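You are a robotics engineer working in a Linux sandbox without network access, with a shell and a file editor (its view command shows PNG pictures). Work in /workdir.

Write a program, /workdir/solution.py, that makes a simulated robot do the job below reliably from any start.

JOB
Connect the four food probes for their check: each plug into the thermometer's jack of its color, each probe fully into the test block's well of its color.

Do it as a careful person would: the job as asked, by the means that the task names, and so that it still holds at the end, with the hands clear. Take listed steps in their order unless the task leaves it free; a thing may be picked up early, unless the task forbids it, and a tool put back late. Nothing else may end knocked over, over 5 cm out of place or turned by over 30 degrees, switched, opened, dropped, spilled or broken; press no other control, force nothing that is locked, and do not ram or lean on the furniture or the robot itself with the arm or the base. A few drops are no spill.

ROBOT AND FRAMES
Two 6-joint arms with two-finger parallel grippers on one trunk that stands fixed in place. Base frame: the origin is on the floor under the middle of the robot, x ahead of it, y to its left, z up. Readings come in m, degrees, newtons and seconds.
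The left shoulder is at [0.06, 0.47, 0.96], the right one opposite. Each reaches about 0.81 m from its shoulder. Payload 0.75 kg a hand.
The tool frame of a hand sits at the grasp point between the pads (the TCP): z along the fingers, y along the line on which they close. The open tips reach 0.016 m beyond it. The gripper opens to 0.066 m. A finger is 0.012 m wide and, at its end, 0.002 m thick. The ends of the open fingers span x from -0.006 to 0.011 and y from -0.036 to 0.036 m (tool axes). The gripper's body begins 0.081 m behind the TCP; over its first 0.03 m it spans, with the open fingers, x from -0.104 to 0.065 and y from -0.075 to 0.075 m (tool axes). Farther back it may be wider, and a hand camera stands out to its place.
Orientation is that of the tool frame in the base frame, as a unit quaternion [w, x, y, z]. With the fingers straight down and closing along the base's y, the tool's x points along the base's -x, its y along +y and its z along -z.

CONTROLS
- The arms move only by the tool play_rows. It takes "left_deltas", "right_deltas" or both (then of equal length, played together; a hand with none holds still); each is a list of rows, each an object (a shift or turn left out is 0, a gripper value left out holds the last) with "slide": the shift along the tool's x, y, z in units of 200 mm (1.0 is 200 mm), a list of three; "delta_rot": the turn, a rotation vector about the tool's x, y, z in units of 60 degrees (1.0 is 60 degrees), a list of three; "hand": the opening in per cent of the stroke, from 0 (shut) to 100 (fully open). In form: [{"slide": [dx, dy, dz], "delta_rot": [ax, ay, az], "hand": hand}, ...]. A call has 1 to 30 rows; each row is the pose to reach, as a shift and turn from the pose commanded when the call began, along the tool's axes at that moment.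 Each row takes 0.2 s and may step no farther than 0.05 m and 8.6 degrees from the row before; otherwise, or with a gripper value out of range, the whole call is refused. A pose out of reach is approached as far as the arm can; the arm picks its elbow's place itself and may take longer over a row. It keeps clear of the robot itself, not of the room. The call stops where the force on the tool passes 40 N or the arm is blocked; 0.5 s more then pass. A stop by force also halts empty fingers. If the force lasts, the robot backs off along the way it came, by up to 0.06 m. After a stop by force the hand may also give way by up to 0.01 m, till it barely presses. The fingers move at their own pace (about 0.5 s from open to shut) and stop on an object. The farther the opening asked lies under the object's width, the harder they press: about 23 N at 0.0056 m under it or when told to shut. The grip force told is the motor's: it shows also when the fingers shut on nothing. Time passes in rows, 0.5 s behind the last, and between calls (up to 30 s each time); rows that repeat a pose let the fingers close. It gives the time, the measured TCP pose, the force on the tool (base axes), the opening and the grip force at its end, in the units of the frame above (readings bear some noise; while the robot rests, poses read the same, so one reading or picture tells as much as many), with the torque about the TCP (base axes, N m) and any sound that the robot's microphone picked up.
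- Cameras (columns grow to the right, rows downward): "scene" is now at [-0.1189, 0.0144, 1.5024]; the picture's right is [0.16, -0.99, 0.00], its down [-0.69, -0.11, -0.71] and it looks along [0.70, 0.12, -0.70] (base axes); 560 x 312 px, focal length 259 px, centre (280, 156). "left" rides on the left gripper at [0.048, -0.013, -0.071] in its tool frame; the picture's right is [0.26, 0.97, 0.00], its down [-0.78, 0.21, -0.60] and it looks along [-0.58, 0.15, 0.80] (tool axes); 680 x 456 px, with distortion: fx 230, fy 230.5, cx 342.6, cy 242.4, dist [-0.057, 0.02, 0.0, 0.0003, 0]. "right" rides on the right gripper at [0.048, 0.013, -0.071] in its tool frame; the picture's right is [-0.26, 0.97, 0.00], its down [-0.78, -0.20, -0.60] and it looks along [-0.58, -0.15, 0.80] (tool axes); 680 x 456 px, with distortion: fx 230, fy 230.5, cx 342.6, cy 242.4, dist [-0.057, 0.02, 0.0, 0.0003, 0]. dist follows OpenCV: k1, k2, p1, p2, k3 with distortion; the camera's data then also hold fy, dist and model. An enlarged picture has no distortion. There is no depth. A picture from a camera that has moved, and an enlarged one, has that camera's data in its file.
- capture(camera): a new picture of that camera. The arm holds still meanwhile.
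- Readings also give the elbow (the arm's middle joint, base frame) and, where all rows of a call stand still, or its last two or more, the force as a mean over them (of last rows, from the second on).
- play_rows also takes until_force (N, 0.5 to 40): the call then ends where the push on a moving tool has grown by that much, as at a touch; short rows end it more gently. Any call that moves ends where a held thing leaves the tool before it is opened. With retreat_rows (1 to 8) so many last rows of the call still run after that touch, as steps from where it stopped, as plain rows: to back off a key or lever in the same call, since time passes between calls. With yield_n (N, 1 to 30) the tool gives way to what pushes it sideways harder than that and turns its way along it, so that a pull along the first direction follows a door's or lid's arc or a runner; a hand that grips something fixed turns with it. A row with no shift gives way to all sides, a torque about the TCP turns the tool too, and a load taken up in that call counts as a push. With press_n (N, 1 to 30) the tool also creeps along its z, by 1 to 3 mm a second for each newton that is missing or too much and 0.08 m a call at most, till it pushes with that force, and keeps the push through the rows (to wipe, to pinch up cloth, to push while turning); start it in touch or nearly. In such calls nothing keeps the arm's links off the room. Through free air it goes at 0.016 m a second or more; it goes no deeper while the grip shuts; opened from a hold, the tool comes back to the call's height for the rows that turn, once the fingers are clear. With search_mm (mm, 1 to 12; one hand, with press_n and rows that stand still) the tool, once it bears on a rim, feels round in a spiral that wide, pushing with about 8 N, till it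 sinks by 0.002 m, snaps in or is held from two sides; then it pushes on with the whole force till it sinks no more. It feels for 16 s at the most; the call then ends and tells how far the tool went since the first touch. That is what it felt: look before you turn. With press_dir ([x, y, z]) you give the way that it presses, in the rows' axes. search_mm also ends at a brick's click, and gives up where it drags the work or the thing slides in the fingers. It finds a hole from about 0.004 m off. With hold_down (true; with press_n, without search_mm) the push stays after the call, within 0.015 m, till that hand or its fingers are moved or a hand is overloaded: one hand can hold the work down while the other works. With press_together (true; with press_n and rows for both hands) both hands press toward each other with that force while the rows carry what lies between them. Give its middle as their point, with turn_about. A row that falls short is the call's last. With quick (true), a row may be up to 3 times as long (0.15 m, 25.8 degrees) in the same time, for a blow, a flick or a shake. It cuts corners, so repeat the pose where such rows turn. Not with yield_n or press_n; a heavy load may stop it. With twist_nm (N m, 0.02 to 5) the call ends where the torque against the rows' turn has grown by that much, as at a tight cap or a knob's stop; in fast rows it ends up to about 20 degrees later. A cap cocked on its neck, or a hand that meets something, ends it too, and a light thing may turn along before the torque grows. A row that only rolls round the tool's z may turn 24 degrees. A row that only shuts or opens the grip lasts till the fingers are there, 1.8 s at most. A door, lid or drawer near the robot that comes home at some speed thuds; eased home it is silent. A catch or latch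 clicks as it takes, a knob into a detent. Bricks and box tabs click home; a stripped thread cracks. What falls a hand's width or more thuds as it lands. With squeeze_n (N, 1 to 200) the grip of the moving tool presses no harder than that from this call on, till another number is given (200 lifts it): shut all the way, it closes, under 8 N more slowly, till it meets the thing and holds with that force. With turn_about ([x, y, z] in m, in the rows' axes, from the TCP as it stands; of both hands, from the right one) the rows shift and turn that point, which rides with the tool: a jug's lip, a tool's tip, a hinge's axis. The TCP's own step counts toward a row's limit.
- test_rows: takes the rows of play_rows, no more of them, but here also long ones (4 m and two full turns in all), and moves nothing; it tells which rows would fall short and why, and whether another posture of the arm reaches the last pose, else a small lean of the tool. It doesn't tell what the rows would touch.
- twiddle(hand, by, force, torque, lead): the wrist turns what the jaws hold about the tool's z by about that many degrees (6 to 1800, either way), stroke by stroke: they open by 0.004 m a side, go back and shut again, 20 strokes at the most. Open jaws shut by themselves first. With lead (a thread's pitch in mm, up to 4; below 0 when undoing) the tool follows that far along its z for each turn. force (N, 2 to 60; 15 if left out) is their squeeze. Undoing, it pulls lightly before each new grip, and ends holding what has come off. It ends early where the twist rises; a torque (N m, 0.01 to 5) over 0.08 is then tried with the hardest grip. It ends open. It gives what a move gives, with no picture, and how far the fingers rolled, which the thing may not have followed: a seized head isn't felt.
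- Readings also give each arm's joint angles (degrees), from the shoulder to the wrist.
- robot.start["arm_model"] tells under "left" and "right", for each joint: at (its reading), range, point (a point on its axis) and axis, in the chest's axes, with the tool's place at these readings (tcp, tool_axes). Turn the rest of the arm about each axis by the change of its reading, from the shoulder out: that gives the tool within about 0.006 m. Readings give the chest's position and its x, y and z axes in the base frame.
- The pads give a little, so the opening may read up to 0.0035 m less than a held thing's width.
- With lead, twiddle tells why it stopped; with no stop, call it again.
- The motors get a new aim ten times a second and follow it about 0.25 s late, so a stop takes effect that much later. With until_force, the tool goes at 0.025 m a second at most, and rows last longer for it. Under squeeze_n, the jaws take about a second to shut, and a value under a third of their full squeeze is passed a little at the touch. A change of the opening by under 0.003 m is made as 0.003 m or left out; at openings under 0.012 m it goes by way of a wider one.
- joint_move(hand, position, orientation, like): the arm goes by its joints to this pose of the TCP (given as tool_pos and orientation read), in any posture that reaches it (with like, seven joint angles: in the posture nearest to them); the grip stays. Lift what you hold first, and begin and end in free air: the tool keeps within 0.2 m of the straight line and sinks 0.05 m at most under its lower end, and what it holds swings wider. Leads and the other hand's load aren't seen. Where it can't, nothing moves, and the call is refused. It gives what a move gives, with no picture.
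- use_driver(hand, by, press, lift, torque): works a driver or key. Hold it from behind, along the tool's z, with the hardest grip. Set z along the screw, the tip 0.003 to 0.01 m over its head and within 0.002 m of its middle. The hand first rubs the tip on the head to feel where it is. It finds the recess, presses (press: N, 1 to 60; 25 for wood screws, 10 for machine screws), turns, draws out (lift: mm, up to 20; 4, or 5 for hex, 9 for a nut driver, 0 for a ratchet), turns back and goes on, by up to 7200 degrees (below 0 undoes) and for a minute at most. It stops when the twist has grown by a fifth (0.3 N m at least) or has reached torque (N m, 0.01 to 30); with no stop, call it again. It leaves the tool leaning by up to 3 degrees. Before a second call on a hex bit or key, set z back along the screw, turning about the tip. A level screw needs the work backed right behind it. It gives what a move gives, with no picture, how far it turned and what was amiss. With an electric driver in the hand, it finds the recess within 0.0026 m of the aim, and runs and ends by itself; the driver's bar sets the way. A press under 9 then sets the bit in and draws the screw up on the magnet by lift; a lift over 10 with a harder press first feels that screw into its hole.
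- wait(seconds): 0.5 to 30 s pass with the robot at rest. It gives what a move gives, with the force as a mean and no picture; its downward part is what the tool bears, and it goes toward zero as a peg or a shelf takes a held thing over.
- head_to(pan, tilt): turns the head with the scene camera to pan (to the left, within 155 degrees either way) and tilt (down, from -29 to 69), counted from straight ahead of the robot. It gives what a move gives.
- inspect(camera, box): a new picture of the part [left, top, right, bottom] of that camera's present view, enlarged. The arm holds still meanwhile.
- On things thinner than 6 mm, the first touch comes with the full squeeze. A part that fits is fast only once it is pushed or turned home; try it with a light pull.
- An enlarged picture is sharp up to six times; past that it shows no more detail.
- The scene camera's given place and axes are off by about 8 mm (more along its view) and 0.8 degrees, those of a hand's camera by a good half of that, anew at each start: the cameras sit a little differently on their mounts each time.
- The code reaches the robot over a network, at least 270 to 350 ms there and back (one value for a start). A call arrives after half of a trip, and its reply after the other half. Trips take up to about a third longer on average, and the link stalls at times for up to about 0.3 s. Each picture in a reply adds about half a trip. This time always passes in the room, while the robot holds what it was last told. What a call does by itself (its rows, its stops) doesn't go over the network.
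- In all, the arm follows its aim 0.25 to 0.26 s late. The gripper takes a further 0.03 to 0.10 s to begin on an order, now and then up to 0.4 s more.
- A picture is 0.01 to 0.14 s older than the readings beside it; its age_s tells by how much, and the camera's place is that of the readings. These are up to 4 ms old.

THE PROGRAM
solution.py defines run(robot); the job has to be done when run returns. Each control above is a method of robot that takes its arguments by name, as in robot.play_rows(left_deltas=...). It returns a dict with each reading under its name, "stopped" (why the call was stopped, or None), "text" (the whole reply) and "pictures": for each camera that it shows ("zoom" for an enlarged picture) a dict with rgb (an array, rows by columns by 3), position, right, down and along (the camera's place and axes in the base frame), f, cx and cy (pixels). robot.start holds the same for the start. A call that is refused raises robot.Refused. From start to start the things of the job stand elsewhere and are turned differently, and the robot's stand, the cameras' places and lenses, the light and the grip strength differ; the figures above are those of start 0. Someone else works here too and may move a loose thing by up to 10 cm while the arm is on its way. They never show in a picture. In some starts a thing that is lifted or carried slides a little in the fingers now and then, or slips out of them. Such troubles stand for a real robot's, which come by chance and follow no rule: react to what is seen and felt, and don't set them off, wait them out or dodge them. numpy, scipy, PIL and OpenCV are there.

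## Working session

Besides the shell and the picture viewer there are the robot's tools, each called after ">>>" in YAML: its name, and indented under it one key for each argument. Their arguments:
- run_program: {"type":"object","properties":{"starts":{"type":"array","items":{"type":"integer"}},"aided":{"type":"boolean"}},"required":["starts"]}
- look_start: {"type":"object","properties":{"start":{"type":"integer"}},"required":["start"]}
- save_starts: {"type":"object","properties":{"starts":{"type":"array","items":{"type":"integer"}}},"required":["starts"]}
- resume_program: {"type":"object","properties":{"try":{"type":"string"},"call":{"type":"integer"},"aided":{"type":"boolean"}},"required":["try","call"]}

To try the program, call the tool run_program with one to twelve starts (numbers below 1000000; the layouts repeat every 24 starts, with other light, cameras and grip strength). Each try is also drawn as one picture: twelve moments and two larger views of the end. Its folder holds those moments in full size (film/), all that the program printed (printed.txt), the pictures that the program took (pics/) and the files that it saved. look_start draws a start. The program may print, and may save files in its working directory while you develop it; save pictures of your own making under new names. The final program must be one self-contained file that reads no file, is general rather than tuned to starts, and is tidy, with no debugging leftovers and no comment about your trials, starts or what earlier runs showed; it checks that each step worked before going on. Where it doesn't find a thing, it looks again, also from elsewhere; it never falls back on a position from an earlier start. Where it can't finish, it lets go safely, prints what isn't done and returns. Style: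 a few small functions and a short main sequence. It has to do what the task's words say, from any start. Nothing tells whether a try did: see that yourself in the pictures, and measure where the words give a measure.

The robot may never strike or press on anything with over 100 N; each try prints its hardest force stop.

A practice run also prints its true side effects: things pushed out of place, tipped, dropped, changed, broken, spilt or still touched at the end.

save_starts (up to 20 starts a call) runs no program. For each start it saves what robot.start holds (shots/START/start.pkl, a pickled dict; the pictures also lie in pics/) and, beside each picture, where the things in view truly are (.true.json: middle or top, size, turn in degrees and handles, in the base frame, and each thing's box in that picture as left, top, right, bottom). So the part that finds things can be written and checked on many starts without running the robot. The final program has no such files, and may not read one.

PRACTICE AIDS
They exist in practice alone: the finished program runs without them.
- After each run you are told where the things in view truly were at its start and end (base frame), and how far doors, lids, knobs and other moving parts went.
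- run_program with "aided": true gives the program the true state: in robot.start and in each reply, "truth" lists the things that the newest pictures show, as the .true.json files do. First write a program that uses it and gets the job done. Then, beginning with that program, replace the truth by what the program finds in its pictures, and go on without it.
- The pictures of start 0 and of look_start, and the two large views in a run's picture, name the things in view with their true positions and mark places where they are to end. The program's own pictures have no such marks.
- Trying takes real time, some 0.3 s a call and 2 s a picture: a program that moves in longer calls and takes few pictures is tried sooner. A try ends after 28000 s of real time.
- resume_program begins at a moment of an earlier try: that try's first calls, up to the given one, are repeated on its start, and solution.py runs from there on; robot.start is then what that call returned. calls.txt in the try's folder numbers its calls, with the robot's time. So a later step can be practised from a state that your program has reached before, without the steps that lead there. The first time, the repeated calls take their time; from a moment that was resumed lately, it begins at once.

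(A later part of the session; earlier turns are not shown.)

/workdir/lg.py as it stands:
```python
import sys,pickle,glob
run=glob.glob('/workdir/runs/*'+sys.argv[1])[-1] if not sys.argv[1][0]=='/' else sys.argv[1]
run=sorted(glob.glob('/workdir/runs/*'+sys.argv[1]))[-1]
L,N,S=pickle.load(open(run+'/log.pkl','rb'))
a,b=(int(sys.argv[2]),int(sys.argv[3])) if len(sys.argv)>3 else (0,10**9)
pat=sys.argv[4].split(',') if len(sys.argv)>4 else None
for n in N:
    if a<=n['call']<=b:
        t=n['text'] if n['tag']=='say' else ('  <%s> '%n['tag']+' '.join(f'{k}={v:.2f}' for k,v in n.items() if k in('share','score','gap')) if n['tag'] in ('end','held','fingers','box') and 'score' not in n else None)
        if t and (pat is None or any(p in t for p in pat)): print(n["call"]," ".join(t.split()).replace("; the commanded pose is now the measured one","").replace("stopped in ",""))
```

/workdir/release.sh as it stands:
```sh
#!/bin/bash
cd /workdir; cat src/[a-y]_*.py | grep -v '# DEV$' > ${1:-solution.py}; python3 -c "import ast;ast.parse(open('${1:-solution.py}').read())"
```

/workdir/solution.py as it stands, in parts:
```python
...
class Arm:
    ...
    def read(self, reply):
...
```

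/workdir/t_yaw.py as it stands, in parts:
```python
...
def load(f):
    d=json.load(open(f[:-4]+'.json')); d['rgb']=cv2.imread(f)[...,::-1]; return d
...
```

>>> run_program:
  starts: [504,505,506,507,508,509,510,511,512,513,514,515]

```text
start 504: the program ran to its end; ended at 620 s after 395 calls; force stops 1, the hardest at 40 N; side effects: none; picture: runs/054_start504/film.png
truly, at the start (base frame, m): yellow lead middle [0.309, 0.043, 0.913]; yellow plug middle [0.301, 0.293, 0.916], turned -69.0 degrees; yellow probe middle [0.32, -0.233, 0.917], turned -148.0 degrees; blue lead middle [0.347, 0.079, 0.913]; blue plug middle [0.337, 0.329, 0.916], turned -79.0 degrees; blue probe middle [0.359, -0.197, 0.917], turned -151.0 degrees; red lead middle [0.405, 0.003, 0.913]; red plug middle [0.398, 0.252, 0.916], turned -42.0 degrees; red probe middle [0.397, -0.271, 0.917], turned -102.0 degrees; green lead middle [0.393, 0.153, 0.914]; green plug middle [0.371, 0.402, 0.916], turned -119.0 degrees; green probe middle [0.419, -0.121, 0.917], turned -85.0 degrees; bench thermometer middle [0.5, 0.2, 0.938], turned -91.0 degrees; test block middle [0.511, -0.074, 0.938], turned -87.0 degrees; pomegranate middle [0.65, -0.095, 0.954], turned -90.0 degrees; measuring jug middle [0.675, 0.04, 0.982], turned 20.0 degrees
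truly, at the end (base frame, m): yellow lead middle [0.364, 0.044, 0.931]; yellow plug middle [0.474, 0.217, 0.94], turned -80.0 degrees; yellow probe middle [0.478, -0.127, 0.94], turned 149.0 degrees; blue lead middle [0.342, 0.03, 0.923]; blue plug middle [0.474, 0.145, 0.94], turned 42.0 degrees; blue probe middle [0.478, -0.091, 0.94], turned -133.0 degrees; red lead middle [0.359, 0.109, 0.921]; red plug middle [0.474, 0.253, 0.94], turned -54.0 degrees; red probe middle [0.478, -0.055, 0.94], turned 161.0 degrees; green lead middle [0.362, 0.123, 0.926]; green probe middle [0.478, -0.019, 0.94], turned -90.0 degrees
truly, parts that move: steel roll-top box lid turns from 0 (shut) to 78 (open) degrees: -0 at the start, -0 to -0 on the way, -0 at the end
All plugs and probes are seated.

start 505: the program ran to its end; ended at 639 s after 404 calls; force stops 0; side effects: none; picture: runs/054_start505/film.png
truly, at the start (base frame, m): yellow lead middle [0.248, -0.001, 0.913]; yellow plug middle [0.25, 0.249, 0.916], turned -71.0 degrees; yellow probe middle [0.246, -0.277, 0.917], turned -150.0 degrees; blue lead middle [0.286, 0.114, 0.913]; blue plug middle [0.269, 0.363, 0.916], turned -78.0 degrees; blue probe middle [0.305, -0.162, 0.917], turned -150.0 degrees; red lead middle [0.357, -0.054, 0.913]; red plug middle [0.359, 0.196, 0.916], turned 38.0 degrees; red probe middle [0.353, -0.331, 0.917], turned 26.0 degrees; green lead middle [0.371, 0.097, 0.913]; green plug middle [0.357, 0.346, 0.916], turned -63.0 degrees; green probe middle [0.383, -0.179, 0.917], turned -141.0 degrees; bench thermometer middle [0.444, 0.133, 0.938], turned -87.0 degrees; test block middle [0.466, -0.193, 0.938], turned -91.0 degrees; pomegranate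 middle [0.6, -0.145, 0.954], turned -90.0 degrees; measuring jug middle [0.625, -0.01, 0.982], turned 20.0 degrees
truly, at the end (base frame, m): yellow lead middle [0.342, -0.045, 0.935]; yellow plug middle [0.424, 0.153, 0.94], turned -29.0 degrees; yellow probe middle [0.428, -0.248, 0.94], turned 138.0 degrees; blue lead middle [0.302, -0.056, 0.923]; blue plug middle [0.424, 0.082, 0.94], turned -31.0 degrees; blue probe middle [0.428, -0.212, 0.94], turned -123.0 degrees; red lead middle [0.329, 0.009, 0.919]; red plug middle [0.424, 0.19, 0.94], turned -80.0 degrees; red probe middle [0.428, -0.176, 0.94], turned -105.0 degrees; green lead middle [0.303, 0.003, 0.923]; green plug middle [0.424, 0.118, 0.94], turned -82.0 degrees; green probe middle [0.428, -0.14, 0.94], turned -90.0 degrees; test block middle [0.474, -0.194, 0.938], turned -90.0 degrees
truly, parts that move: steel roll-top box lid turns from 0 (shut) to 78 (open) degrees: -0 at the start, -0 to -0 on the way, -0 at the end
All plugs and probes are seated.

start 506: the program ran to its end; ended at 624 s after 411 calls; force stops 0; side effects: none; picture: runs/054_start506/film.png
truly, at the start (base frame, m): yellow lead middle [0.251, -0.093, 0.913]; yellow plug middle [0.256, 0.157, 0.916], turned -72.0 degrees; yellow probe middle [0.246, -0.369, 0.917], turned -151.0 degrees; blue lead middle [0.295, -0.018, 0.913]; blue plug middle [0.28, 0.232, 0.916], turned -79.0 degrees; blue probe middle [0.311, -0.294, 0.917], turned -152.0 degrees; red lead middle [0.347, -0.071, 0.913]; red plug middle [0.346, 0.179, 0.916], turned -116.0 degrees; red probe middle [0.346, -0.348, 0.917], turned -25.0 degrees; green lead middle [0.328, 0.06, 0.914]; green plug middle [0.291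, 0.307, 0.916], turned -62.0 degrees; green probe middle [0.369, -0.213, 0.917], turned -62.0 degrees; test block middle [0.448, -0.238, 0.938], turned -91.0 degrees; bench thermometer middle [0.446, 0.056, 0.938], turned -96.0 degrees; pomegranate middle [0.6, -0.195, 0.954], turned -90.0 degrees; measuring jug middle [0.625, -0.06, 0.982], turned 20.0 degrees
truly, at the end (base frame, m): yellow lead middle [0.317, -0.106, 0.931]; yellow plug middle [0.424, 0.066, 0.94], turned -48.0 degrees; yellow probe middle [0.428, -0.291, 0.94], turned -73.0 degrees; blue lead middle [0.294, -0.13, 0.923]; blue plug middle [0.424, -0.006, 0.94], turned -86.0 degrees; blue probe middle [0.428, -0.255, 0.94], turned -135.0 degrees; red lead middle [0.311, -0.057, 0.92]; red plug middle [0.424, 0.102, 0.94], turned -79.0 degrees; red probe middle [0.428, -0.219, 0.94], turned -110.0 degrees; green lead middle [0.298, -0.095, 0.926]; green plug middle [0.424, 0.03, 0.94], turned 34.0 degrees; green probe middle [0.428, -0.183, 0.94], turned 165.0 degrees; test block middle [0.474, -0.237, 0.938], turned -90.0 degrees; utensil crock middle [0.65, -0.4, 0.99], turned -90.0 degrees
All plugs and probes are seated.

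start 507: the program ran to its end; ended at 591 s after 384 calls; force stops 0; side effects: none; picture: runs/054_start507/film.png
truly, at the start (base frame, m): yellow lead middle [0.264, 0.003, 0.913]; yellow plug middle [0.262, 0.253, 0.916], turned -70.0 degrees; yellow probe middle [0.266, -0.274, 0.917], turned -149.0 degrees; blue lead middle [0.334, 0.099, 0.913]; blue plug middle [0.331, 0.342, 0.916], turned -100.0 degrees; blue probe middle [0.319, -0.171, 0.917], turned -147.0 degrees; red lead middle [0.348, -0.063, 0.914]; red plug middle [0.322, 0.183, 0.916], turned -116.0 degrees; red probe middle [0.335, -0.337, 0.917], turned -11.0 degrees; green lead middle [0.395, 0.028, 0.913]; green plug middle [0.413, 0.277, 0.916], turned -64.0 degrees; green probe middle [0.374, -0.248, 0.917], turned -107.0 degrees; bench thermometer middle [0.458, 0.117, 0.938], turned -92.0 degrees; test block middle [0.467, -0.2, 0.938], turned -93.0 degrees; measuring jug middle [0.625, -0.01, 0.982], turned 20.0 degrees; pomegranate middle [0.6, -0.145, 0.954], turned -90.0 degrees
truly, at the end (base frame, m): yellow lead middle [0.337, -0.052, 0.929]; yellow plug middle [0.424, 0.133, 0.94], turned 41.0 degrees; yellow probe middle [0.428, -0.256, 0.94], turned -98.0 degrees; blue lead middle [0.333, -0.062, 0.922]; blue plug middle [0.424, 0.061, 0.94], turned -93.0 degrees; blue probe middle [0.428, -0.22, 0.94], turned -67.0 degrees; red lead middle [0.323, -0.005, 0.921]; red plug middle [0.424, 0.169, 0.94], turned -69.0 degrees; red probe middle [0.428, -0.184, 0.94], turned -118.0 degrees; green lead middle [0.369, 0.003, 0.922]; green plug middle [0.424, 0.097, 0.94], turned 116.0 degrees; green probe middle [0.428, -0.148, 0.94], turned -90.0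 degrees; test block middle [0.474, -0.202, 0.938], turned -90.0 degrees
truly, parts that move: steel roll-top box lid turns from 0 (shut) to 78 (open) degrees: -0 at the start, -0 to -0 on the way, -0 at the end
All plugs and probes are seated.

start 508: the program ran to its end; ended at 652 s after 425 calls; force stops 0; side effects: none; picture: runs/054_start508/film.png
truly, at the start (base frame, m): yellow lead middle [0.262, -0.128, 0.913]; yellow plug middle [0.274, 0.121, 0.916], turned -73.0 degrees; yellow probe middle [0.249, -0.405, 0.917], turned -152.0 degrees; blue lead middle [0.319, -0.019, 0.913]; blue plug middle [0.337, 0.231, 0.916], turned -86.0 degrees; blue probe middle [0.3, -0.295, 0.917], turned -160.0 degrees; red lead middle [0.369, -0.035, 0.914]; red plug middle [0.401, 0.211, 0.916], turned -99.0 degrees; red probe middle [0.345, -0.306, 0.917], turned -167.0 degrees; green lead middle [0.378, -0.144, 0.913]; green plug middle [0.358, 0.105, 0.916], turned -40.0 degrees; green probe middle [0.403, -0.42, 0.917], turned -103.0 degrees; test block middle [0.471, -0.34, 0.938], turned -90.0 degrees; bench thermometer middle [0.442, -0.044, 0.938], turned -84.0 degrees; pomegranate middle [0.6, -0.295, 0.954], turned -90.0 degrees; measuring jug middle [0.625, -0.16, 0.982], turned 20.0 degrees
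truly, at the end (base frame, m): yellow lead middle [0.324, -0.202, 0.931]; yellow plug middle [0.424, -0.019, 0.94], turned 66.0 degrees; yellow probe middle [0.428, -0.39, 0.94], turned 97.0 degrees; blue lead middle [0.297, -0.211, 0.923]; blue plug middle [0.424, -0.091, 0.94], turned -89.0 degrees; blue probe middle [0.428, -0.354, 0.94], turned 145.0 degrees; red lead middle [0.316, -0.147, 0.922]; red plug middle [0.424, 0.017, 0.94], turned -41.0 degrees; red probe middle [0.428, -0.318, 0.94], turned -127.0 degrees; green lead middle [0.302, -0.164, 0.926]; green plug middle [0.424, -0.055, 0.94], turned 70.0 degrees; green probe middle [0.428, -0.283, 0.94], turned -96.0 degrees; test block middle [0.474, -0.336, 0.938], turned -90.0 degrees; utensil crock middle [0.65, -0.5, 0.99], turned -90.0 degrees
truly, parts that move: steel roll-top box lid turns from 0 (shut) to 78 (open) degrees: -0 at the start, -0 to -0 on the way, -0 at the end
All plugs and probes are seated.

start 509: the program ran to its end; ended at 644 s after 403 calls; force stops 0; side effects: none; picture: runs/054_start509/film.png
truly, at the start (base frame, m): yellow lead middle [0.349, -0.096, 0.913]; yellow plug middle [0.347, 0.153, 0.916], turned -67.0 degrees; yellow probe middle [0.352, -0.373, 0.917], turned -150.0 degrees; blue lead middle [0.377, -0.029, 0.913]; blue plug middle [0.349, 0.22, 0.916], turned -76.0 degrees; blue probe middle [0.41, -0.303, 0.917], turned -150.0 degrees; red lead middle [0.417, -0.15, 0.913]; red plug middle [0.464, 0.085, 0.916], turned -91.0 degrees; red probe middle [0.421, -0.424, 0.917], turned -27.0 degrees; green lead middle [0.457, -0.061, 0.913]; green plug middle [0.436, 0.188, 0.916], turned -59.0 degrees; green probe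 middle [0.461, -0.335, 0.917], turned -56.0 degrees; bench thermometer middle [0.554, 0.018, 0.938], turned -90.0 degrees; test block middle [0.56, -0.298, 0.938], turned -98.0 degrees
truly, at the end (base frame, m): yellow lead middle [0.438, -0.151, 0.933]; yellow plug middle [0.524, 0.036, 0.94], turned -84.0 degrees; yellow probe middle [0.528, -0.357, 0.94], turned -133.0 degrees; blue lead middle [0.4, -0.173, 0.921]; blue plug middle [0.524, -0.035, 0.94], turned -89.0 degrees; blue probe middle [0.528, -0.321, 0.94], turned 160.0 degrees; red lead middle [0.427, -0.114, 0.922]; red plug middle [0.524, 0.073, 0.94], turned -89.0 degrees; red probe middle [0.528, -0.285, 0.94], turned -115.0 degrees; green lead middle [0.411, -0.134, 0.926]; green plug middle [0.524, 0.001, 0.94], turned -91.0 degrees; green probe middle [0.528, -0.249, 0.94], turned -90.0 degrees; test block middle [0.574, -0.303, 0.938], turned -90.0 degrees
truly, parts that move: steel roll-top box lid turns from 0 (shut) to 78 (open) degrees: -0 at the start, -0 to -0 on the way, -0 at the end
All plugs and probes are seated.

start 510: the program ran to its end; ended at 605 s after 396 calls; force stops 0; side effects: none; picture: runs/054_start510/film.png
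truly, at the start (base frame, m): yellow lead middle [0.298, 0.048, 0.913]; yellow plug middle [0.297, 0.298, 0.916], turned -70.0 degrees; yellow probe middle [0.299, -0.228, 0.917], turned -149.0 degrees; blue lead middle [0.379, 0.151, 0.913]; blue plug middle [0.393, 0.401, 0.916], turned 73.0 degrees; blue probe middle [0.364, -0.125, 0.917], turned 93.0 degrees; red lead middle [0.394, 0.035, 0.913]; red plug middle [0.395, 0.285, 0.916], turned 158.0 degrees; red probe middle [0.399, -0.241, 0.917], turned 71.0 degrees; green lead middle [0.436, 0.101, 0.913]; green plug middle [0.436, 0.351, 0.916], turned -63.0 degrees; green probe middle [0.436, -0.176, 0.917], turned -103.0 degrees; bench thermometer middle [0.499, 0.162, 0.938], turned -83.0 degrees; test block middle [0.502, -0.129, 0.938], turned -93.0 degrees; pomegranate middle [0.65, -0.095, 0.954], turned -90.0 degrees; measuring jug middle [0.675, 0.04, 0.982], turned 20.0 degrees
truly, at the end (base frame, m): yellow lead middle [0.376, 0.007, 0.929]; yellow plug middle [0.474, 0.185, 0.94], turned 26.0 degrees; yellow probe middle [0.478, -0.187, 0.94], turned -67.0 degrees; blue lead middle [0.346, -0.012, 0.921]; blue probe middle [0.478, -0.151, 0.94], turned -142.0 degrees; red lead middle [0.366, 0.055, 0.921]; red plug middle [0.474, 0.222, 0.94], turned -57.0 degrees; red probe middle [0.478, -0.115, 0.94], turned 173.0 degrees; green lead middle [0.385, 0.057, 0.93]; green plug middle [0.474, 0.15, 0.94], turned -96.0 degrees; green probe middle [0.478, -0.079, 0.94], turned -90.0 degrees
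truly, parts that move: steel roll-top box lid turns from 0 (shut) to 78 (open) degrees: -0 at the start, -0 to -0 on the way, -0 at the end
All plugs and probes are seated.

start 511: the program ran to its end; ended at 684 s after 436 calls; force stops 0; side effects: none; picture: runs/054_start511/film.png
truly, at the start (base frame, m): yellow lead middle [0.299, -0.092, 0.913]; yellow plug middle [0.298, 0.158, 0.916], turned -70.0 degrees; yellow probe middle [0.301, -0.368, 0.917], turned -149.0 degrees; blue lead middle [0.323, 0.014, 0.913]; blue plug middle [0.302, 0.264, 0.916], turned -77.0 degrees; blue probe middle [0.347, -0.261, 0.917], turned -149.0 degrees; red lead middle [0.392, -0.039, 0.913]; red plug middle [0.392, 0.211, 0.916], turned -115.0 degrees; red probe middle [0.39, -0.315, 0.917], turned -41.0 degrees; green lead middle [0.46, 0.041, 0.913]; green plug middle [0.482, 0.29, 0.916], turned -110.0 degrees; green probe middle [0.439, -0.234, 0.917], turned 34.0 degrees; bench thermometer middle [0.513, 0.083, 0.939], turned -92.0 degrees; test block middle [0.514, -0.225, 0.938], turned -92.0 degrees; pomegranate middle [0.65, -0.195, 0.954], turned -90.0 degrees; measuring jug middle [0.675, -0.06, 0.982], turned 20.0 degrees
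truly, at the end (base frame, m): yellow lead middle [0.382, -0.085, 0.933]; yellow plug middle [0.474, 0.105, 0.94], turned -87.0 degrees; yellow probe middle [0.478, -0.28, 0.94], turned 107.0 degrees; blue lead middle [0.349, -0.097, 0.923]; blue plug middle [0.474, 0.033, 0.94], turned 87.0 degrees; blue probe middle [0.478, -0.245, 0.94], turned -155.0 degrees; red lead middle [0.37, -0.031, 0.92]; red plug middle [0.474, 0.141, 0.94], turned -68.0 degrees; red probe middle [0.478, -0.209, 0.94], turned -138.0 degrees; green lead middle [0.352, -0.029, 0.923]; green plug middle [0.474, 0.069, 0.94], turned -77.0 degrees; green probe middle [0.478, -0.173, 0.94], turned -90.0 degrees; test block middle [0.524, -0.227, 0.938], turned -90.0 degrees
truly, parts that move: steel roll-top box lid turns from 0 (shut) to 78 (open) degrees: -0 at the start, -0 to -0 on the way, -0 at the end
All plugs and probes are seated.

start 512: the program ran to its end; ended at 755 s after 468 calls; force stops 4, the hardest at 50 N; side effects: none; picture: runs/054_start512/film.png
truly, at the start (base frame, m): yellow lead middle [0.271, 0.116, 0.913]; yellow plug middle [0.271, 0.366, 0.916], turned -71.0 degrees; yellow probe middle [0.272, -0.161, 0.917], turned -150.0 degrees; blue lead middle [0.314, 0.068, 0.913]; blue plug middle [0.317, 0.318, 0.916], turned -82.0 degrees; blue probe middle [0.31, -0.208, 0.917], turned -176.0 degrees; red lead middle [0.335, -0.06, 0.913]; red plug middle [0.354, 0.19, 0.916], turned 94.0 degrees; red probe middle [0.312, -0.335, 0.917], turned 38.0 degrees; green lead middle [0.412, 0.024, 0.913]; green plug middle [0.418, 0.272, 0.918], turned -92.0 degrees; green probe middle [0.403, -0.252, 0.917], turned -148.0 degrees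; test block middle [0.467, -0.132, 0.938], turned -89.0 degrees; bench thermometer middle [0.448, 0.111, 0.939], turned -79.0 degrees; pomegranate middle [0.6, -0.145, 0.954], turned -90.0 degrees; measuring jug middle [0.625, -0.01, 0.982], turned 20.0 degrees
truly, at the end (base frame, m): yellow lead middle [0.313, -0.009, 0.926]; yellow plug middle [0.424, 0.148, 0.94], turned 24.0 degrees; yellow probe middle [0.428, -0.185, 0.94], turned -122.0 degrees; blue lead middle [0.294, -0.014, 0.923]; blue plug middle [0.424, 0.076, 0.94], turned 87.0 degrees; blue probe middle [0.428, -0.149, 0.94], turned -128.0 degrees; red lead middle [0.304, 0.038, 0.92]; red plug middle [0.424, 0.184, 0.94], turned -45.0 degrees; red probe middle [0.428, -0.113, 0.94], turned -148.0 degrees; green lead middle [0.339, 0.032, 0.928]; green plug middle [0.424, 0.112, 0.94], turned -124.0 degrees; green probe middle [0.428, -0.077, 0.94], turned -90.0 degrees
truly, parts that move: steel roll-top box lid turns from 0 (shut) to 78 (open) degrees: -0 at the start, -0 to -0 on the way, -0 at the end
green probe: something lies in the fingers' way
green probe: it did not go fully home
All plugs and probes are seated.

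start 513: the program ran to its end; ended at 617 s after 389 calls; force stops 0; side effects: none; picture: runs/054_start513/film.png
truly, at the start (base frame, m): yellow lead middle [0.327, -0.031, 0.913]; yellow plug middle [0.33, 0.219, 0.916], turned -71.0 degrees; yellow probe middle [0.324, -0.308, 0.917], turned -150.0 degrees; blue lead middle [0.367, -0.046, 0.913]; blue plug middle [0.378, 0.204, 0.916], turned -84.0 degrees; blue probe middle [0.357, -0.322, 0.917], turned -156.0 degrees; red lead middle [0.387, -0.128, 0.913]; red plug middle [0.386, 0.122, 0.916], turned -115.0 degrees; red probe middle [0.388, -0.404, 0.917], turned -41.0 degrees; green lead middle [0.45, 0.016, 0.913]; green plug middle [0.454, 0.266, 0.916], turned -64.0 degrees; green probe middle [0.445, -0.26, 0.917], turned -104.0 degrees; bench thermometer middle [0.506, 0.034, 0.938], turned -89.0 degrees; test block middle [0.513, -0.278, 0.938], turned -88.0 degrees; pomegranate middle [0.65, -0.245, 0.954], turned -90.0 degrees; measuring jug middle [0.675, -0.11, 0.982], turned 20.0 degrees
truly, at the end (base frame, m): yellow lead middle [0.379, -0.132, 0.931]; yellow plug middle [0.474, 0.052, 0.94], turned -61.0 degrees; yellow probe middle [0.478, -0.33, 0.94], turned -106.0 degrees; blue lead middle [0.348, -0.163, 0.926]; blue plug middle [0.474, -0.02, 0.94], turned -89.0 degrees; blue probe middle [0.478, -0.294, 0.94], turned 109.0 degrees; red lead middle [0.37, -0.083, 0.92]; red plug middle [0.474, 0.088, 0.94], turned -74.0 degrees; red probe middle [0.478, -0.259, 0.94], turned -149.0 degrees; green lead middle [0.354, -0.114, 0.927]; green plug middle [0.474, 0.016, 0.94], turned -90.0 degrees; green probe middle [0.478, -0.223, 0.94], turned -90.0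 degrees; test block middle [0.524, -0.277, 0.938], turned -90.0 degrees
truly, parts that move: steel roll-top box lid turns from 0 (shut) to 78 (open) degrees: -0 at the start, -0 to -0 on the way, -0 at the end
All plugs and probes are seated.

start 514: the program ran to its end; ended at 648 s after 415 calls; force stops 0; side effects: none; picture: runs/054_start514/film.png
truly, at the start (base frame, m): yellow lead middle [0.368, -0.142, 0.914]; yellow plug middle [0.415, 0.103, 0.917], turned -102.0 degrees; yellow probe middle [0.336, -0.416, 0.917], turned 161.0 degrees; blue lead middle [0.371, 0.094, 0.913]; blue plug middle [0.388, 0.343, 0.916], turned -67.0 degrees; blue probe middle [0.346, -0.181, 0.917], turned -174.0 degrees; red lead middle [0.396, -0.071, 0.913]; red plug middle [0.396, 0.179, 0.916], turned 82.0 degrees; red probe middle [0.396, -0.348, 0.917], turned 70.0 degrees; green lead middle [0.438, -0.003, 0.913]; green plug middle [0.445, 0.247, 0.916], turned -64.0 degrees; green probe middle [0.43, -0.28, 0.917], turned -104.0 degrees; bench thermometer middle [0.495, 0.046, 0.938], turned -95.0 degrees; test block middle [0.498, -0.205, 0.938], turned -91.0 degrees; pomegranate middle [0.65, -0.195, 0.954], turned -90.0 degrees
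truly, at the end (base frame, m): yellow lead middle [0.359, -0.098, 0.921]; yellow plug middle [0.474, 0.061, 0.94], turned -84.0 degrees; yellow probe middle [0.478, -0.26, 0.94], turned 104.0 degrees; blue lead middle [0.339, -0.108, 0.924]; blue plug middle [0.474, -0.011, 0.94], turned -89.0 degrees; blue probe middle [0.478, -0.224, 0.94], turned 132.0 degrees; red lead middle [0.37, -0.046, 0.921]; red plug middle [0.474, 0.097, 0.94], turned 25.0 degrees; red probe middle [0.478, -0.188, 0.94], turned 148.0 degrees; green lead middle [0.385, -0.04, 0.931]; green plug middle [0.474, 0.025, 0.94], turned -89.0 degrees; green probe middle [0.478, -0.152, 0.94], turned -90.0 degrees
truly, parts that move: steel roll-top box lid turns from 0 (shut) to 78 (open) degrees: -0 at the start, -0 to -0 on the way, -0 at the end; salt mill head turns from 0 (shut) to 360 (open) degrees: 0 at the start, 0 to 0 on the way, 0 at the end
All plugs and probes are seated.

start 515: the program ran to its end; ended at 652 s after 408 calls; force stops 1, the hardest at 40 N; side effects: none; picture: runs/054_start515/film.png
truly, at the start (base frame, m): yellow lead middle [0.256, 0.137, 0.913]; yellow plug middle [0.251, 0.387, 0.916], turned -70.0 degrees; yellow probe middle [0.261, -0.14, 0.917], turned -148.0 degrees; blue lead middle [0.3, 0.016, 0.913]; blue plug middle [0.315, 0.265, 0.917], turned -97.0 degrees; blue probe middle [0.297, -0.26, 0.917], turned 3.0 degrees; red lead middle [0.314, 0.096, 0.913]; red plug middle [0.297, 0.346, 0.916], turned -158.0 degrees; red probe middle [0.332, -0.18, 0.917], turned 58.0 degrees; green lead middle [0.372, 0.104, 0.913]; green plug middle [0.377, 0.354, 0.916], turned -64.0 degrees; green probe middle [0.366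, -0.172, 0.917], turned -104.0 degrees; bench thermometer middle [0.455, 0.134, 0.938], turned -84.0 degrees; test block middle [0.463, -0.137, 0.938], turned -86.0 degrees; pomegranate middle [0.6, -0.095, 0.954], turned -90.0 degrees; measuring jug middle [0.625, 0.04, 0.982], turned 20.0 degrees
truly, at the end (base frame, m): yellow lead middle [0.315, -0.014, 0.929]; yellow plug middle [0.424, 0.156, 0.94], turned 29.0 degrees; yellow probe middle [0.428, -0.189, 0.94], turned -109.0 degrees; blue lead middle [0.292, -0.026, 0.923]; blue plug middle [0.424, 0.084, 0.94], turned 44.0 degrees; blue probe middle [0.428, -0.153, 0.94], turned -132.0 degrees; red lead middle [0.308, 0.044, 0.922]; red plug middle [0.424, 0.192, 0.94], turned -16.0 degrees; red probe middle [0.428, -0.117, 0.94], turned -129.0 degrees; green lead middle [0.289, 0.02, 0.922]; green plug middle [0.424, 0.12, 0.94], turned 31.0 degrees; green probe middle [0.428, -0.082, 0.94], turned 128.0 degrees
truly, parts that move: steel roll-top box lid turns from 0 (shut) to 78 (open) degrees: -0 at the start, -0 to -0 on the way, -0 at the end
All plugs and probes are seated.
```

```bash
cd /workdir && python3 lg.py 054_start512 0 999 "plan,TROUBLE,rest,STOP" | cut -c1-200; python3 lg.py 054_start504 0 999 "STOP"| cut -c1-200; python3 lg.py 054_start515 0 999 "STOP"| cut -c1-200; cat sv.py
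```

```text
6 rest plug -inf 11 False [-0.005, -0.001, -0.008]
37 rest plug 0.0165 1 False [-0.005, -0.001, -0.008]
37 plan blue plug left 12 0 [0. 0. 0.] [0. 0. 0.] at [-115.7 187.7 -23.5] [ 0. 0. 89.1]
77 rest plug 0.0048 1 True [-0.005, -0.001, -0.008]
77 plan green plug left 12 0 [0. 0. 0.] [0. 0. 0.] at [ 19.2 159.8 -23.5] [ 0. 0. 92.1]
80 plan blue plug right 0 0 [0. 0. 0.] [0. 0. 0.]
114 STOP row 6 (right hand): the arm was blocked 0.0119 [2. 6.1 5.4]
115 STOP row 6 (right hand): the arm was blocked 0.0119 [2.5 7. 4.7]
116 STOP row 6 (right hand): the arm was blocked 0.0119 [3.3 7. 2.8]
148 rest plug 0.0037 1 False [-0.005, -0.001, -0.008]
148 plan yellow plug left 12 0 [0. 0. 0.] [0. 0. 0.] at [-159.4 229.5 -23.5] [ 0. 0. 89.4]
187 rest plug 0.0036 1 False [-0.005, -0.001, -0.008]
187 plan red plug left 12 0 [0. 0. 0.] [0. 0. 0.] at [-88.3 56.1 -23.5] [ 0. 0. 89.4]
226 rest probe -inf 2 False [-0.005, 0.007, -0.016, 0.001, -0.011]
250 rest probe 0.0123 1 False [-0.005, 0.007, -0.016, 0.001, -0.011]
250 plan green probe right 12 0 [0. 0. 0.] [0. 0. 0.] at [-42.9 -74.9 -23. ] [ -0. -0. -105.8]
263 TROUBLE green probe something lies in the fingers' way
268 rest probe 0.005 1 False [-0.005, 0.007, -0.016, 0.001, -0.011]
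268 plan green probe right 12 0 [0. 0. 0.] [0. 0. 0.] at [-42.9 -75.1 -23. ] [ -0. -0. -105.8]
301 STOP row 6 (right hand): the arm was blocked 0.0129 [1.2 0.4 4.8]
302 STOP row 6 (right hand): the arm was blocked (hand on something outside) 0.0129 [-2.2 -3. 3.5]
303 STOP row 4 (right hand): the force on the tool passed its limit at 45 N (the readings are from after the stop) 0.0129 [-2.7 -1.9 4.6]
304 STOP row 5 (right hand): the force on the tool passed its limit at 42 N (the readings are from after the stop) 0.0129 [-3. -3.5 1.9]
305 STOP row 5 (right hand): the force on the tool passed its limit at 46 N (the readings are from after the stop) 0.0129 [-1.8 -2. 3.5]
306 STOP row 4 (right hand): the force on the tool passed its limit at 50 N (the readings are from after the stop) 0.0129 [-1.9 -0.6 6.3]
307 STOP row 5 (right hand): the arm was blocked (hand on something outside) 0.0129 [-3. -2.9 3.8]
308 STOP row 5 (right hand): the arm was blocked (hand on something outside) 0.0129 [-2. -1. 4.]
312 TROUBLE green probe it did not go fully home
317 rest probe 0.0034 0 False [-0.005, 0.007, -0.016, 0.001, -0.011]
317 plan green probe right 12 0 [0. 0. 0.] [0. 0. 0.] at [-28. 54. 0.] [0. 0. 0.]
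327 STOP row 6 (right hand): the arm was blocked 0.0129 [-1. -1.4 2.1]
328 STOP row 5 (right hand): the arm was blocked 0.0129 [-1.1 -1.5 2.3]
329 STOP row 5 (right hand): the arm was blocked 0.0129 [-0.1 -1.1 3. ]
338 rest probe 0.0035 0 False [-0.005, 0.007, -0.016, 0.001, -0.011]
338 plan red probe right 12 0 [0. 0. 0.] [0. 0. 0.] at [ -75.7 -118.4 -23. ] [ 0. 0. -83.6]
381 rest probe 0.005 1 False [0.007]
381 plan yellow probe right 12 0 [0. 0. 0.] [0. 0. 0.] at [-181.6 -20.3 -23. ] [ 0. 0. -54.8]
424 rest probe 0.005 1 False [-0.005, 0.007, -0.016, 0.001, -0.011]
424 plan blue probe right 12 0 [0. 0. 0.] [0. 0. 0.] at [-141. -47.3 -23. ] [ 0. 0. -39.8]
336 STOP row 6 (right hand): the force on the tool passed its limit at 40 N (the readings are from after the stop) 0.0129 [1.6 1.7 4.9]
382 STOP row 6 (right hand): the arm was blocked 0.0129 [2. 2.3 4. ]
385 STOP row 6 (right hand): the arm was blocked 0.0129 [-0.3 1.4 4. ]
386 STOP row 6 (right hand): the arm was blocked 0.0129 [0.4 0. 4.1]
205 STOP row 6 (left hand): the force on the tool passed its limit at 40 N (the readings are from after the stop) 0.0118 [-2.3 3.6 -0.4]
import sys,glob,cv2,numpy as np
run=sys.argv[1]; cols=int(sys.argv[2]); sc=float(sys.argv[3]); a,b=(int(sys.argv[4]),int(sys.argv[5])) if len(sys.argv)>4 else (0,99)
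fs=sorted((f for f in glob.glob(f'/workdir/runs/{run}/pics/*.png') if not f.split('/')[-1].startswith('000')),key=lambda f:int(f.split('/')[-1].split('_')[0]))
ims=[]
for i,f in enumerate(fs):
    if 'scene' in f:
        im=np.hstack([cv2.imread(fs[i+1]),cv2.imread(fs[i+2])]); h,w=im.shape[:2]
        im=im[:,int(w*.17):int(w*.85)]
        im=cv2.resize((255*(im/255)**.8).astype(np.uint8),(int(760*sc),int(312*sc)),interpolation=cv2.INTER_AREA)
        cv2.putText(im,str(len(ims)),(3,16),0,.6,(255,255,0),2); ims.append(im)
ims=ims[a:b]
while len(ims)%cols: ims.append(ims[0]*0)
cv2.imwrite('/workdir/pics/a.png',np.vstack([np.hstack(ims[i:i+cols]) for i in range(0,len(ims),cols)]))
```

```bash
cd /workdir && python3 lg.py 054_start512 268 338 | cut -c1-170
```

```text
268 rest probe 0.005 1 False [-0.005, 0.007, -0.016, 0.001, -0.011]
268 plan green probe right 12 0 [0. 0. 0.] [0. 0. 0.] at [-42.9 -75.1 -23. ] [ -0. -0. -105.8]
270 <box> share=0.99
270 box [0.3 0.2 0.6] [ 0.1 -0.2 0.1] offset [ -8. -16. -2.] skew [0. 0. 0.] [-1.8 1.4 4.5]
273 <end> share=0.89
273 end [ 19. -4.3 -14.7] [-0.6 -3.4 -0.2]
273 tail 1.0 0.0
273 top [0.0, 0.0, 0.0, 0.0, 0.0]
273 crowd [ 0.007 -0.016 0.001 -0.011 -0.005] [0.0, 0.01, 0.0, 0.01, 0.01]
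273 lean [0. 0. 0.] [0. 0. 0.]
275 <end> share=0.80
275 end [-7.3 -2.5 8.9] [-15.1 -4.7 -0.5]
275 aside 1.9
276 settle [-2.3 3.1 -2.4] [ 0.3 -0. 1. ] [-6.4 -6.6 8.3]
277 gap 0.0131
279 <held> share=0.76 gap=13.10
279 hold [-5.8 4.7 3.8] [ 0.2 -0.3 0. ]
279 tips 15.2 -5.8
282 <held> share=0.83 gap=13.00
282 hold [ 0.1 0.1 -0.2] [ 0.3 -0.4 -0.5]
282 tips 15.1 -5.7
284 pin [-20. 8.4 21.4] [ 0.9 -0.6 0.2] slip [ 0.1 0. -0.1] [ 0.1 -0.1 0. ] 0.87 0.87
286 pin [-7. 1.1 4.2] [0.3 0.1 0.1] slip [-0. 0. 0.] [ 0.1 -0. 0.1] 0.9 0.92
286 miss [ 0. 1. -0.2]
288 push [ 2.7 0. -0.4] [ 1.4 -0.6 -0.3] 0.086
289 push [ 5.8 0. -0.3] [ 0.7 -0.8 -1.1] 0.084
290 push [ 8. 0.3 -0.3] [ 0.6 -1.4 -1.2] 0.083
291 pin [ 7.9 0.6 -0.7] [ 0.6 -0.2 -0.2] slip [ 0. 0. -0.2] [ 0.1 -0.3 -0.1] 0.94 0.89
292 push [13. 0.3 -0.1] [-0.1 -0.5 -1.8] 0.08
293 push [17.2 0.3 -0.2] [-0.2 -2.3 0.2] 0.077
294 push [18.3 0.4 0.1] [-5.1 -5.9 0.8] 0.075
295 push [18.9 0.6 0.1] [-8.1 -6.9 1.8] 0.074
295 thrust 15
296 push [26. -0.3 -0.4] [-4.9 0.9 1.7] 0.073
296 thrust 15
297 push [27.2 0.5 -0.3] [-9.5 -1.5 9.7] 0.069
297 thrust 20
298 push [28.2 0.2 -0.4] [-15.3 -7.4 5.8] 0.068
298 thrust 25
299 push [32.2 0.1 -0.5] [-8.3 -2.3 9.2] 0.068
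299 thrust 25
300 push [33.3 -0.1 -0.5] [-10.9 -3.4 9. ] 0.065
300 thrust 30
301 STOP row 6 (right hand): the arm was blocked 0.0129 [1.2 0.4 4.8]
301 push [41.8 -0.5 -0.3] [5.6 4.7 5.5] 0.065
301 thrust 30
302 STOP row 6 (right hand): the arm was blocked (hand on something outside) 0.0129 [-2.2 -3. 3.5]
302 push [45.6 -0.2 -0.2] [2.2 1.3 4.2] 0.061
302 thrust 30
303 STOP row 4 (right hand): the force on the tool passed its limit at 45 N (the readings are from after the stop) 0.0129 [-2.7 -1.9 4.6]
303 push [45.4 1.4 -0.1] [1.7 2.4 5.3] 0.059
303 thrust 35
304 STOP row 5 (right hand): the force on the tool passed its limit at 42 N (the readings are from after the stop) 0.0129 [-3. -3.5 1.9]
304 push [45.4 1.7 -0.2] [1.4 0.8 2.6] 0.059
304 thrust 40
305 STOP row 5 (right hand): the force on the tool passed its limit at 46 N (the readings are from after the stop) 0.0129 [-1.8 -2. 3.5]
305 push [45.1 1.9 -0.2] [2.6 2.3 4.2] 0.059
305 thrust 45
306 STOP row 4 (right hand): the force on the tool passed its limit at 50 N (the readings are from after the stop) 0.0129 [-1.9 -0.6 6.3]
306 push [45. 2.4 -0.2] [2.5 3.7 7. ] 0.058
306 thrust 50
307 STOP row 5 (right hand): the arm was blocked (hand on something outside) 0.0129 [-3. -2.9 3.8]
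307 push [45. 2.4 -0.2] [1.4 1.4 4.5] 0.059
307 thrust 55
308 STOP row 5 (right hand): the arm was blocked (hand on something outside) 0.0129 [-2. -1. 4.]
308 push [45. 2.3 -0.2] [2.4 3.3 4.7] 0.059
309 ease [45.2 2.4 -0.3] [-2.9 -3.5 8. ]
312 TROUBLE green probe it did not go fully home
317 rest probe 0.0034 0 False [-0.005, 0.007, -0.016, 0.001, -0.011]
317 plan green probe right 12 0 [0. 0. 0.] [0. 0. 0.] at [-28. 54. 0.] [0. 0. 0.]
319 <box> share=0.99
319 box [ 0.2 0. -0. ] [0. 0. 0.2] offset [ -8. -16. -2.] skew [0. 0. 0.] [-1.8 1.4 4.3]
321 settle [-0.2 -0.9 -0.1] [-0. -0. 0.3] [ 0.6 -0.2 1.8]
322 gap 0.013
323 push [ 0.3 0.4 -0.4] [-5.67 -5.71 -0.55] 0.075
324 push [ 0.5 0.6 -0.4] [-8.47 -6.31 -0.45] 0.075
324 thrust 15
325 push [ 0.8 0.4 -0.5] [-11.67 -3.81 -0.55] 0.074
325 thrust 20
326 push [ 0.9 0.6 -0.3] [-13.17 -4.81 3.15] 0.074
326 thrust 25
327 STOP row 6 (right hand): the arm was blocked 0.0129 [-1. -1.4 2.1]
327 push [ 1.3 1.1 -0.1] [-0.07 -0.91 -1.15] 0.073
327 thrust 30
328 STOP row 5 (right hand): the arm was blocked 0.0129 [-1.1 -1.5 2.3]
328 push [ 3.1 0.8 -0.4] [-0.17 -1.01 -0.95] snap 0.073
328 thrust 30
329 STOP row 5 (right hand): the arm was blocked 0.0129 [-0.1 -1.1 3. ]
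329 push [ 3.2 0.9 -0.5] [ 0.83 -0.61 -0.25] 0.073
330 ease [ 3.1 0.7 -0.6] [1.23 2.49 6.75]
338 rest probe 0.0035 0 False [-0.005, 0.007, -0.016, 0.001, -0.011]
338 plan red probe right 12 0 [0. 0. 0.] [0. 0. 0.] at [ -75.7 -118.4 -23. ] [ 0. 0. -83.6]
```

```bash
cd /workdir && cat > t_out.py <<'EOF'
import pickle,glob,re
import numpy as np
rows=[]
for f in sorted(glob.glob('/workdir/runs/*/log.pkl')):
    run=f.split('/')[-2]
    if int(run[:3])<33: continue
    L,N,S=pickle.load(open(f,'rb'))
    cur=None
    for n in N:
        if n['tag']!='say': continue
        t=n['text']
        if t.startswith('plan'):
            cur=dict(run=run,name=' '.join(t.split()[1:3]),pitch=t.split()[4],tips=None,out=0,fs=0,trouble='',call=n['call'],thr=0); rows.append(cur)
        elif cur is None: continue
        elif t.startswith('tips'): cur['tips']=float(t.split()[1])
        elif t.startswith('thrust'): cur['thr']=max(cur['thr'],float(t.split()[1]))
        elif t.startswith('STOP'):
            cur['out']+='outside' in t; cur['fs']+='limit' in t
        elif t.startswith('TROUBLE'): cur['trouble']=t[8:]
print(len(rows))
for r in rows:
    if r['out'] or 'fully' in r['trouble'] or (r['tips'] or 0)>(9 if 'probe' in r['name'] else 5): print(*r.values())
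EOF
python3 t_out.py | cut -c1-150
```

```text
815
034_start111 red probe 12 9.5 0 0  581 25.0
034_start114 yellow probe 12 9.4 0 0  402 25.0
036_start111 green probe 12 9.8 0 0  232 20.0
036_start111 blue probe 12 11.6 0 0  335 15.0
036_start135 green probe 12 10.3 0 0  223 25.0
037_start149 red plug 3 -3.1 2 3  173 40.0
038_start149 red plug 3 -3.1 2 3 red plug it did not go fully home 0 40.0
039_start156 blue probe 12 9.3 0 0  312 15.0
039_start159 green probe 12 11.1 0 0  225 20.0
039_start161 green plug 12 -4.6 2 0  85 45.0
039_start161 blue probe 12 9.2 0 1  350 35.0
039_start166 green plug 12 -0.7 0 0 green plug it did not go fully home 82 55.0
044_start201 yellow probe 12 9.4 0 0  363 20.0
044_start204 blue probe 12 11.8 0 0  307 20.0
044_start207 green probe 12 6.9 0 5 green probe it did not go fully home 230 55.0
044_start207 blue probe 12 -4.1 0 0 blue probe it did not go fully home 361 15.0
044_start207 blue probe 12 -19.5 0 0 blue probe it did not go fully home 552 15.0
044_start207 blue probe 12 None 0 0 blue probe it did not go fully home 596 15.0
044_start207 blue probe 12 None 0 0 blue probe it did not go fully home 614 20.0
044_start207 blue probe 12 None 0 0 blue probe it did not go fully home 633 30.0
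047_start207 green probe 12 14.3 0 0  219 15.0
047_start387 blue plug 12 -2.1 0 0 blue plug it did not go fully home 35 55.0
047_start387 blue probe 12 9.3 0 0  457 20.0
050_start488 blue plug 0 -1.0 0 0 green plug it did not go fully home 615 30.0
053_start492 blue probe 12 11.3 0 0  337 25.0
053_start493 blue plug 27 6.0 0 0  57 15.0
053_start503 yellow probe 12 -4.5 0 0 yellow probe it did not go fully home 362 20.0
054_start512 green probe 12 15.1 3 4 green probe it did not go fully home 268 55.0
```

```bash
cd /workdir && cat > fin.py <<'EOF'
import sys,glob,cv2,numpy as np
cols=int(sys.argv[1]); sc=float(sys.argv[2]); ims=[]
for run in sys.argv[3:]:
    fs=sorted((f for f in glob.glob(f'/workdir/runs/{run}/pics/*.png') if not f.split('/')[-1].startswith('000')),key=lambda f:int(f.split('/')[-1].split('_')[0]))
    i=max(i for i,f in enumerate(fs) if 'scene' in f)
    im=np.hstack([cv2.imread(fs[i+1]),cv2.imread(fs[i+2])]); h,w=im.shape[:2]
    im=im[:,int(w*.17):int(w*.85)]
    im=cv2.resize((255*(im/255)**.8).astype(np.uint8),(int(760*sc),int(312*sc)),interpolation=cv2.INTER_CUBIC)
    cv2.putText(im,run,(3,16),0,.6,(255,255,0),2); ims.append(im)
while len(ims)%cols: ims.append(ims[0]*0)
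cv2.imwrite('/workdir/pics/a.png',np.vstack([np.hstack(ims[i:i+cols]) for i in range(0,len(ims),cols)]))
EOF
python3 fin.py 1 1.5 054_start504 054_start510
```

```text
(no output)
```

View /workdir/pics/a.png

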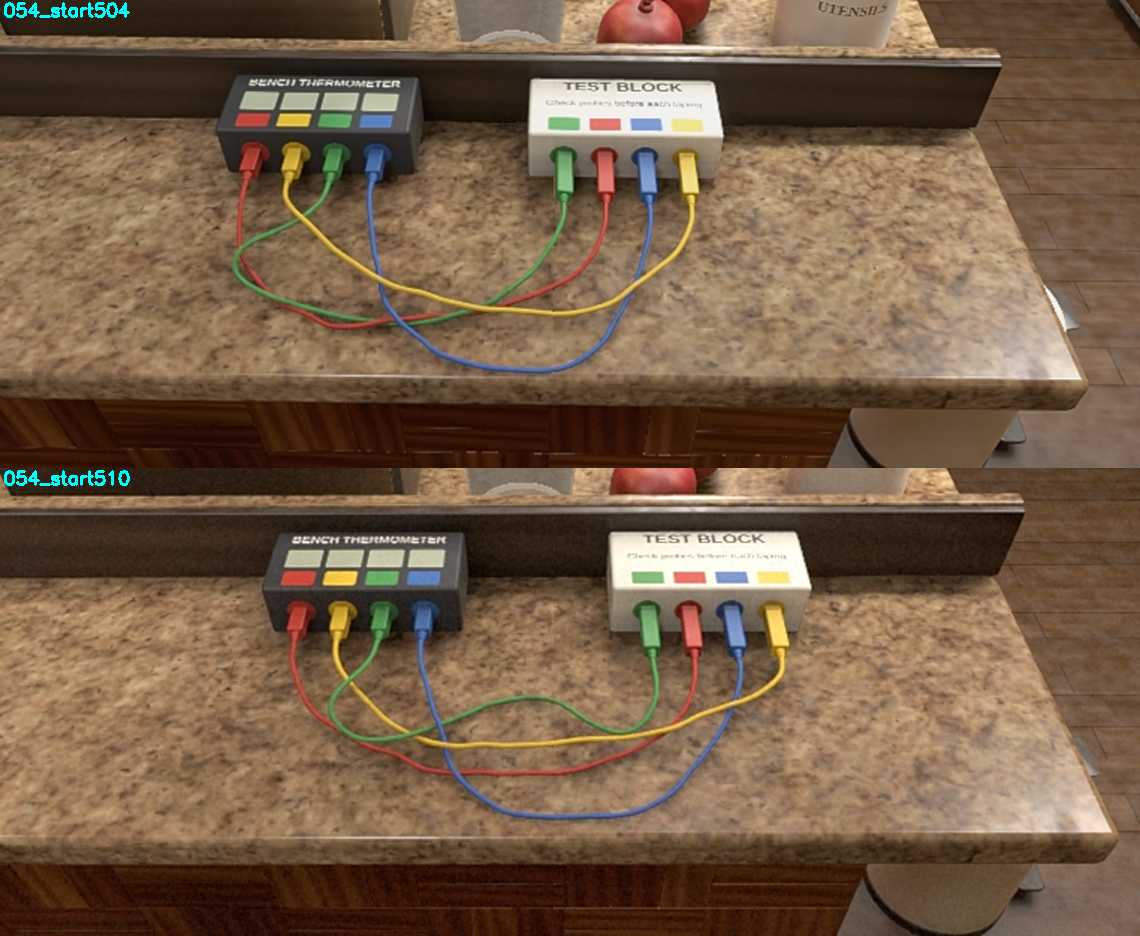

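```bash
cd /workdir && ./release.sh && cp solution.py release055.py && wc -l solution.py && awk 'length>120{print FILENAME": "FNR}' solution.py; grep -nE "DEV|say\(|note\(|NOTES|pickle|open\(|mm\(" solution.py; python3 -m pyflakes solution.py 2>&1 | head; python3 - <<'EOF'
import ast,re,collections
s=open('/workdir/solution.py').read(); t=ast.parse(s)
names=collections.Counter(re.findall(r'[A-Za-z_]\w*',s))
for n in ast.walk(t):
    if isinstance(n,(ast.FunctionDef,ast.ClassDef)) and names[n.name]<2: print('unused',n.name)
    if isinstance(n,ast.Name) and isinstance(n.ctx,ast.Store) and names[n.id]<2: print('unused var',n.id)
    if isinstance(n,ast.Attribute) and isinstance(n.ctx,ast.Store) and names[n.attr]<2: print('unused attr',n.attr)
for f in ast.walk(t):
    if isinstance(f,ast.FunctionDef):
        st={n.id for n in ast.walk(f) if isinstance(n,ast.Name) and isinstance(n.ctx,ast.Store)}|{a.arg for a in f.args.args}
        ld={n.id for n in ast.walk(f) if isinstance(n,ast.Name) and isinstance(n.ctx,ast.Load)}
        u=st-ld-{'_','self','cls'}
        if u: print(f.name,u)
print(max((f.end_lineno-f.lineno+1,f.name) for f in ast.walk(t) if isinstance(f,ast.FunctionDef)))
EOF
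grep -n "#" solution.py
```

```text
1227 solution.py
python3.13: No module named pyflakes
(22, 'play')
22:# Poses, as 4 x 4 matrices
76:# Pictures
256:# The things of the job
284:        self.grips = []  # the places along it where the fingers can close
285:        self.balks = 0  # attempts in a row that did not get it off the counter
286:        self.mistaken = False  # it was not where the head saw it
287:        self.caught = True  # its lead may run under its box: every look so far showed it at the box's side
288:        self.short = None  # how far it has yet to go, once its pin is in the socket
289:        self.force = 0  # the thrust at which it snapped in; 0 till it has
371:# The arms
375:LEAD = 0.068  # how far a call may leave the aim ahead of the tool, so that the robot keeps it
601:# The survey from the head
702:# Choosing a hand and its tilt
741:# Measuring with a hand's camera
846:# The steps
896:                arm.set_gap(0.056)  # drags aside what a fingertip rests on
1121:# The job
1134:        self.rests = dict.fromkeys(End.SIZES, np.inf)  # how far back a box has to stand to bear on the ledge
1135:        self.shoves = 0  # pushes on a box since the last work on an end
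```

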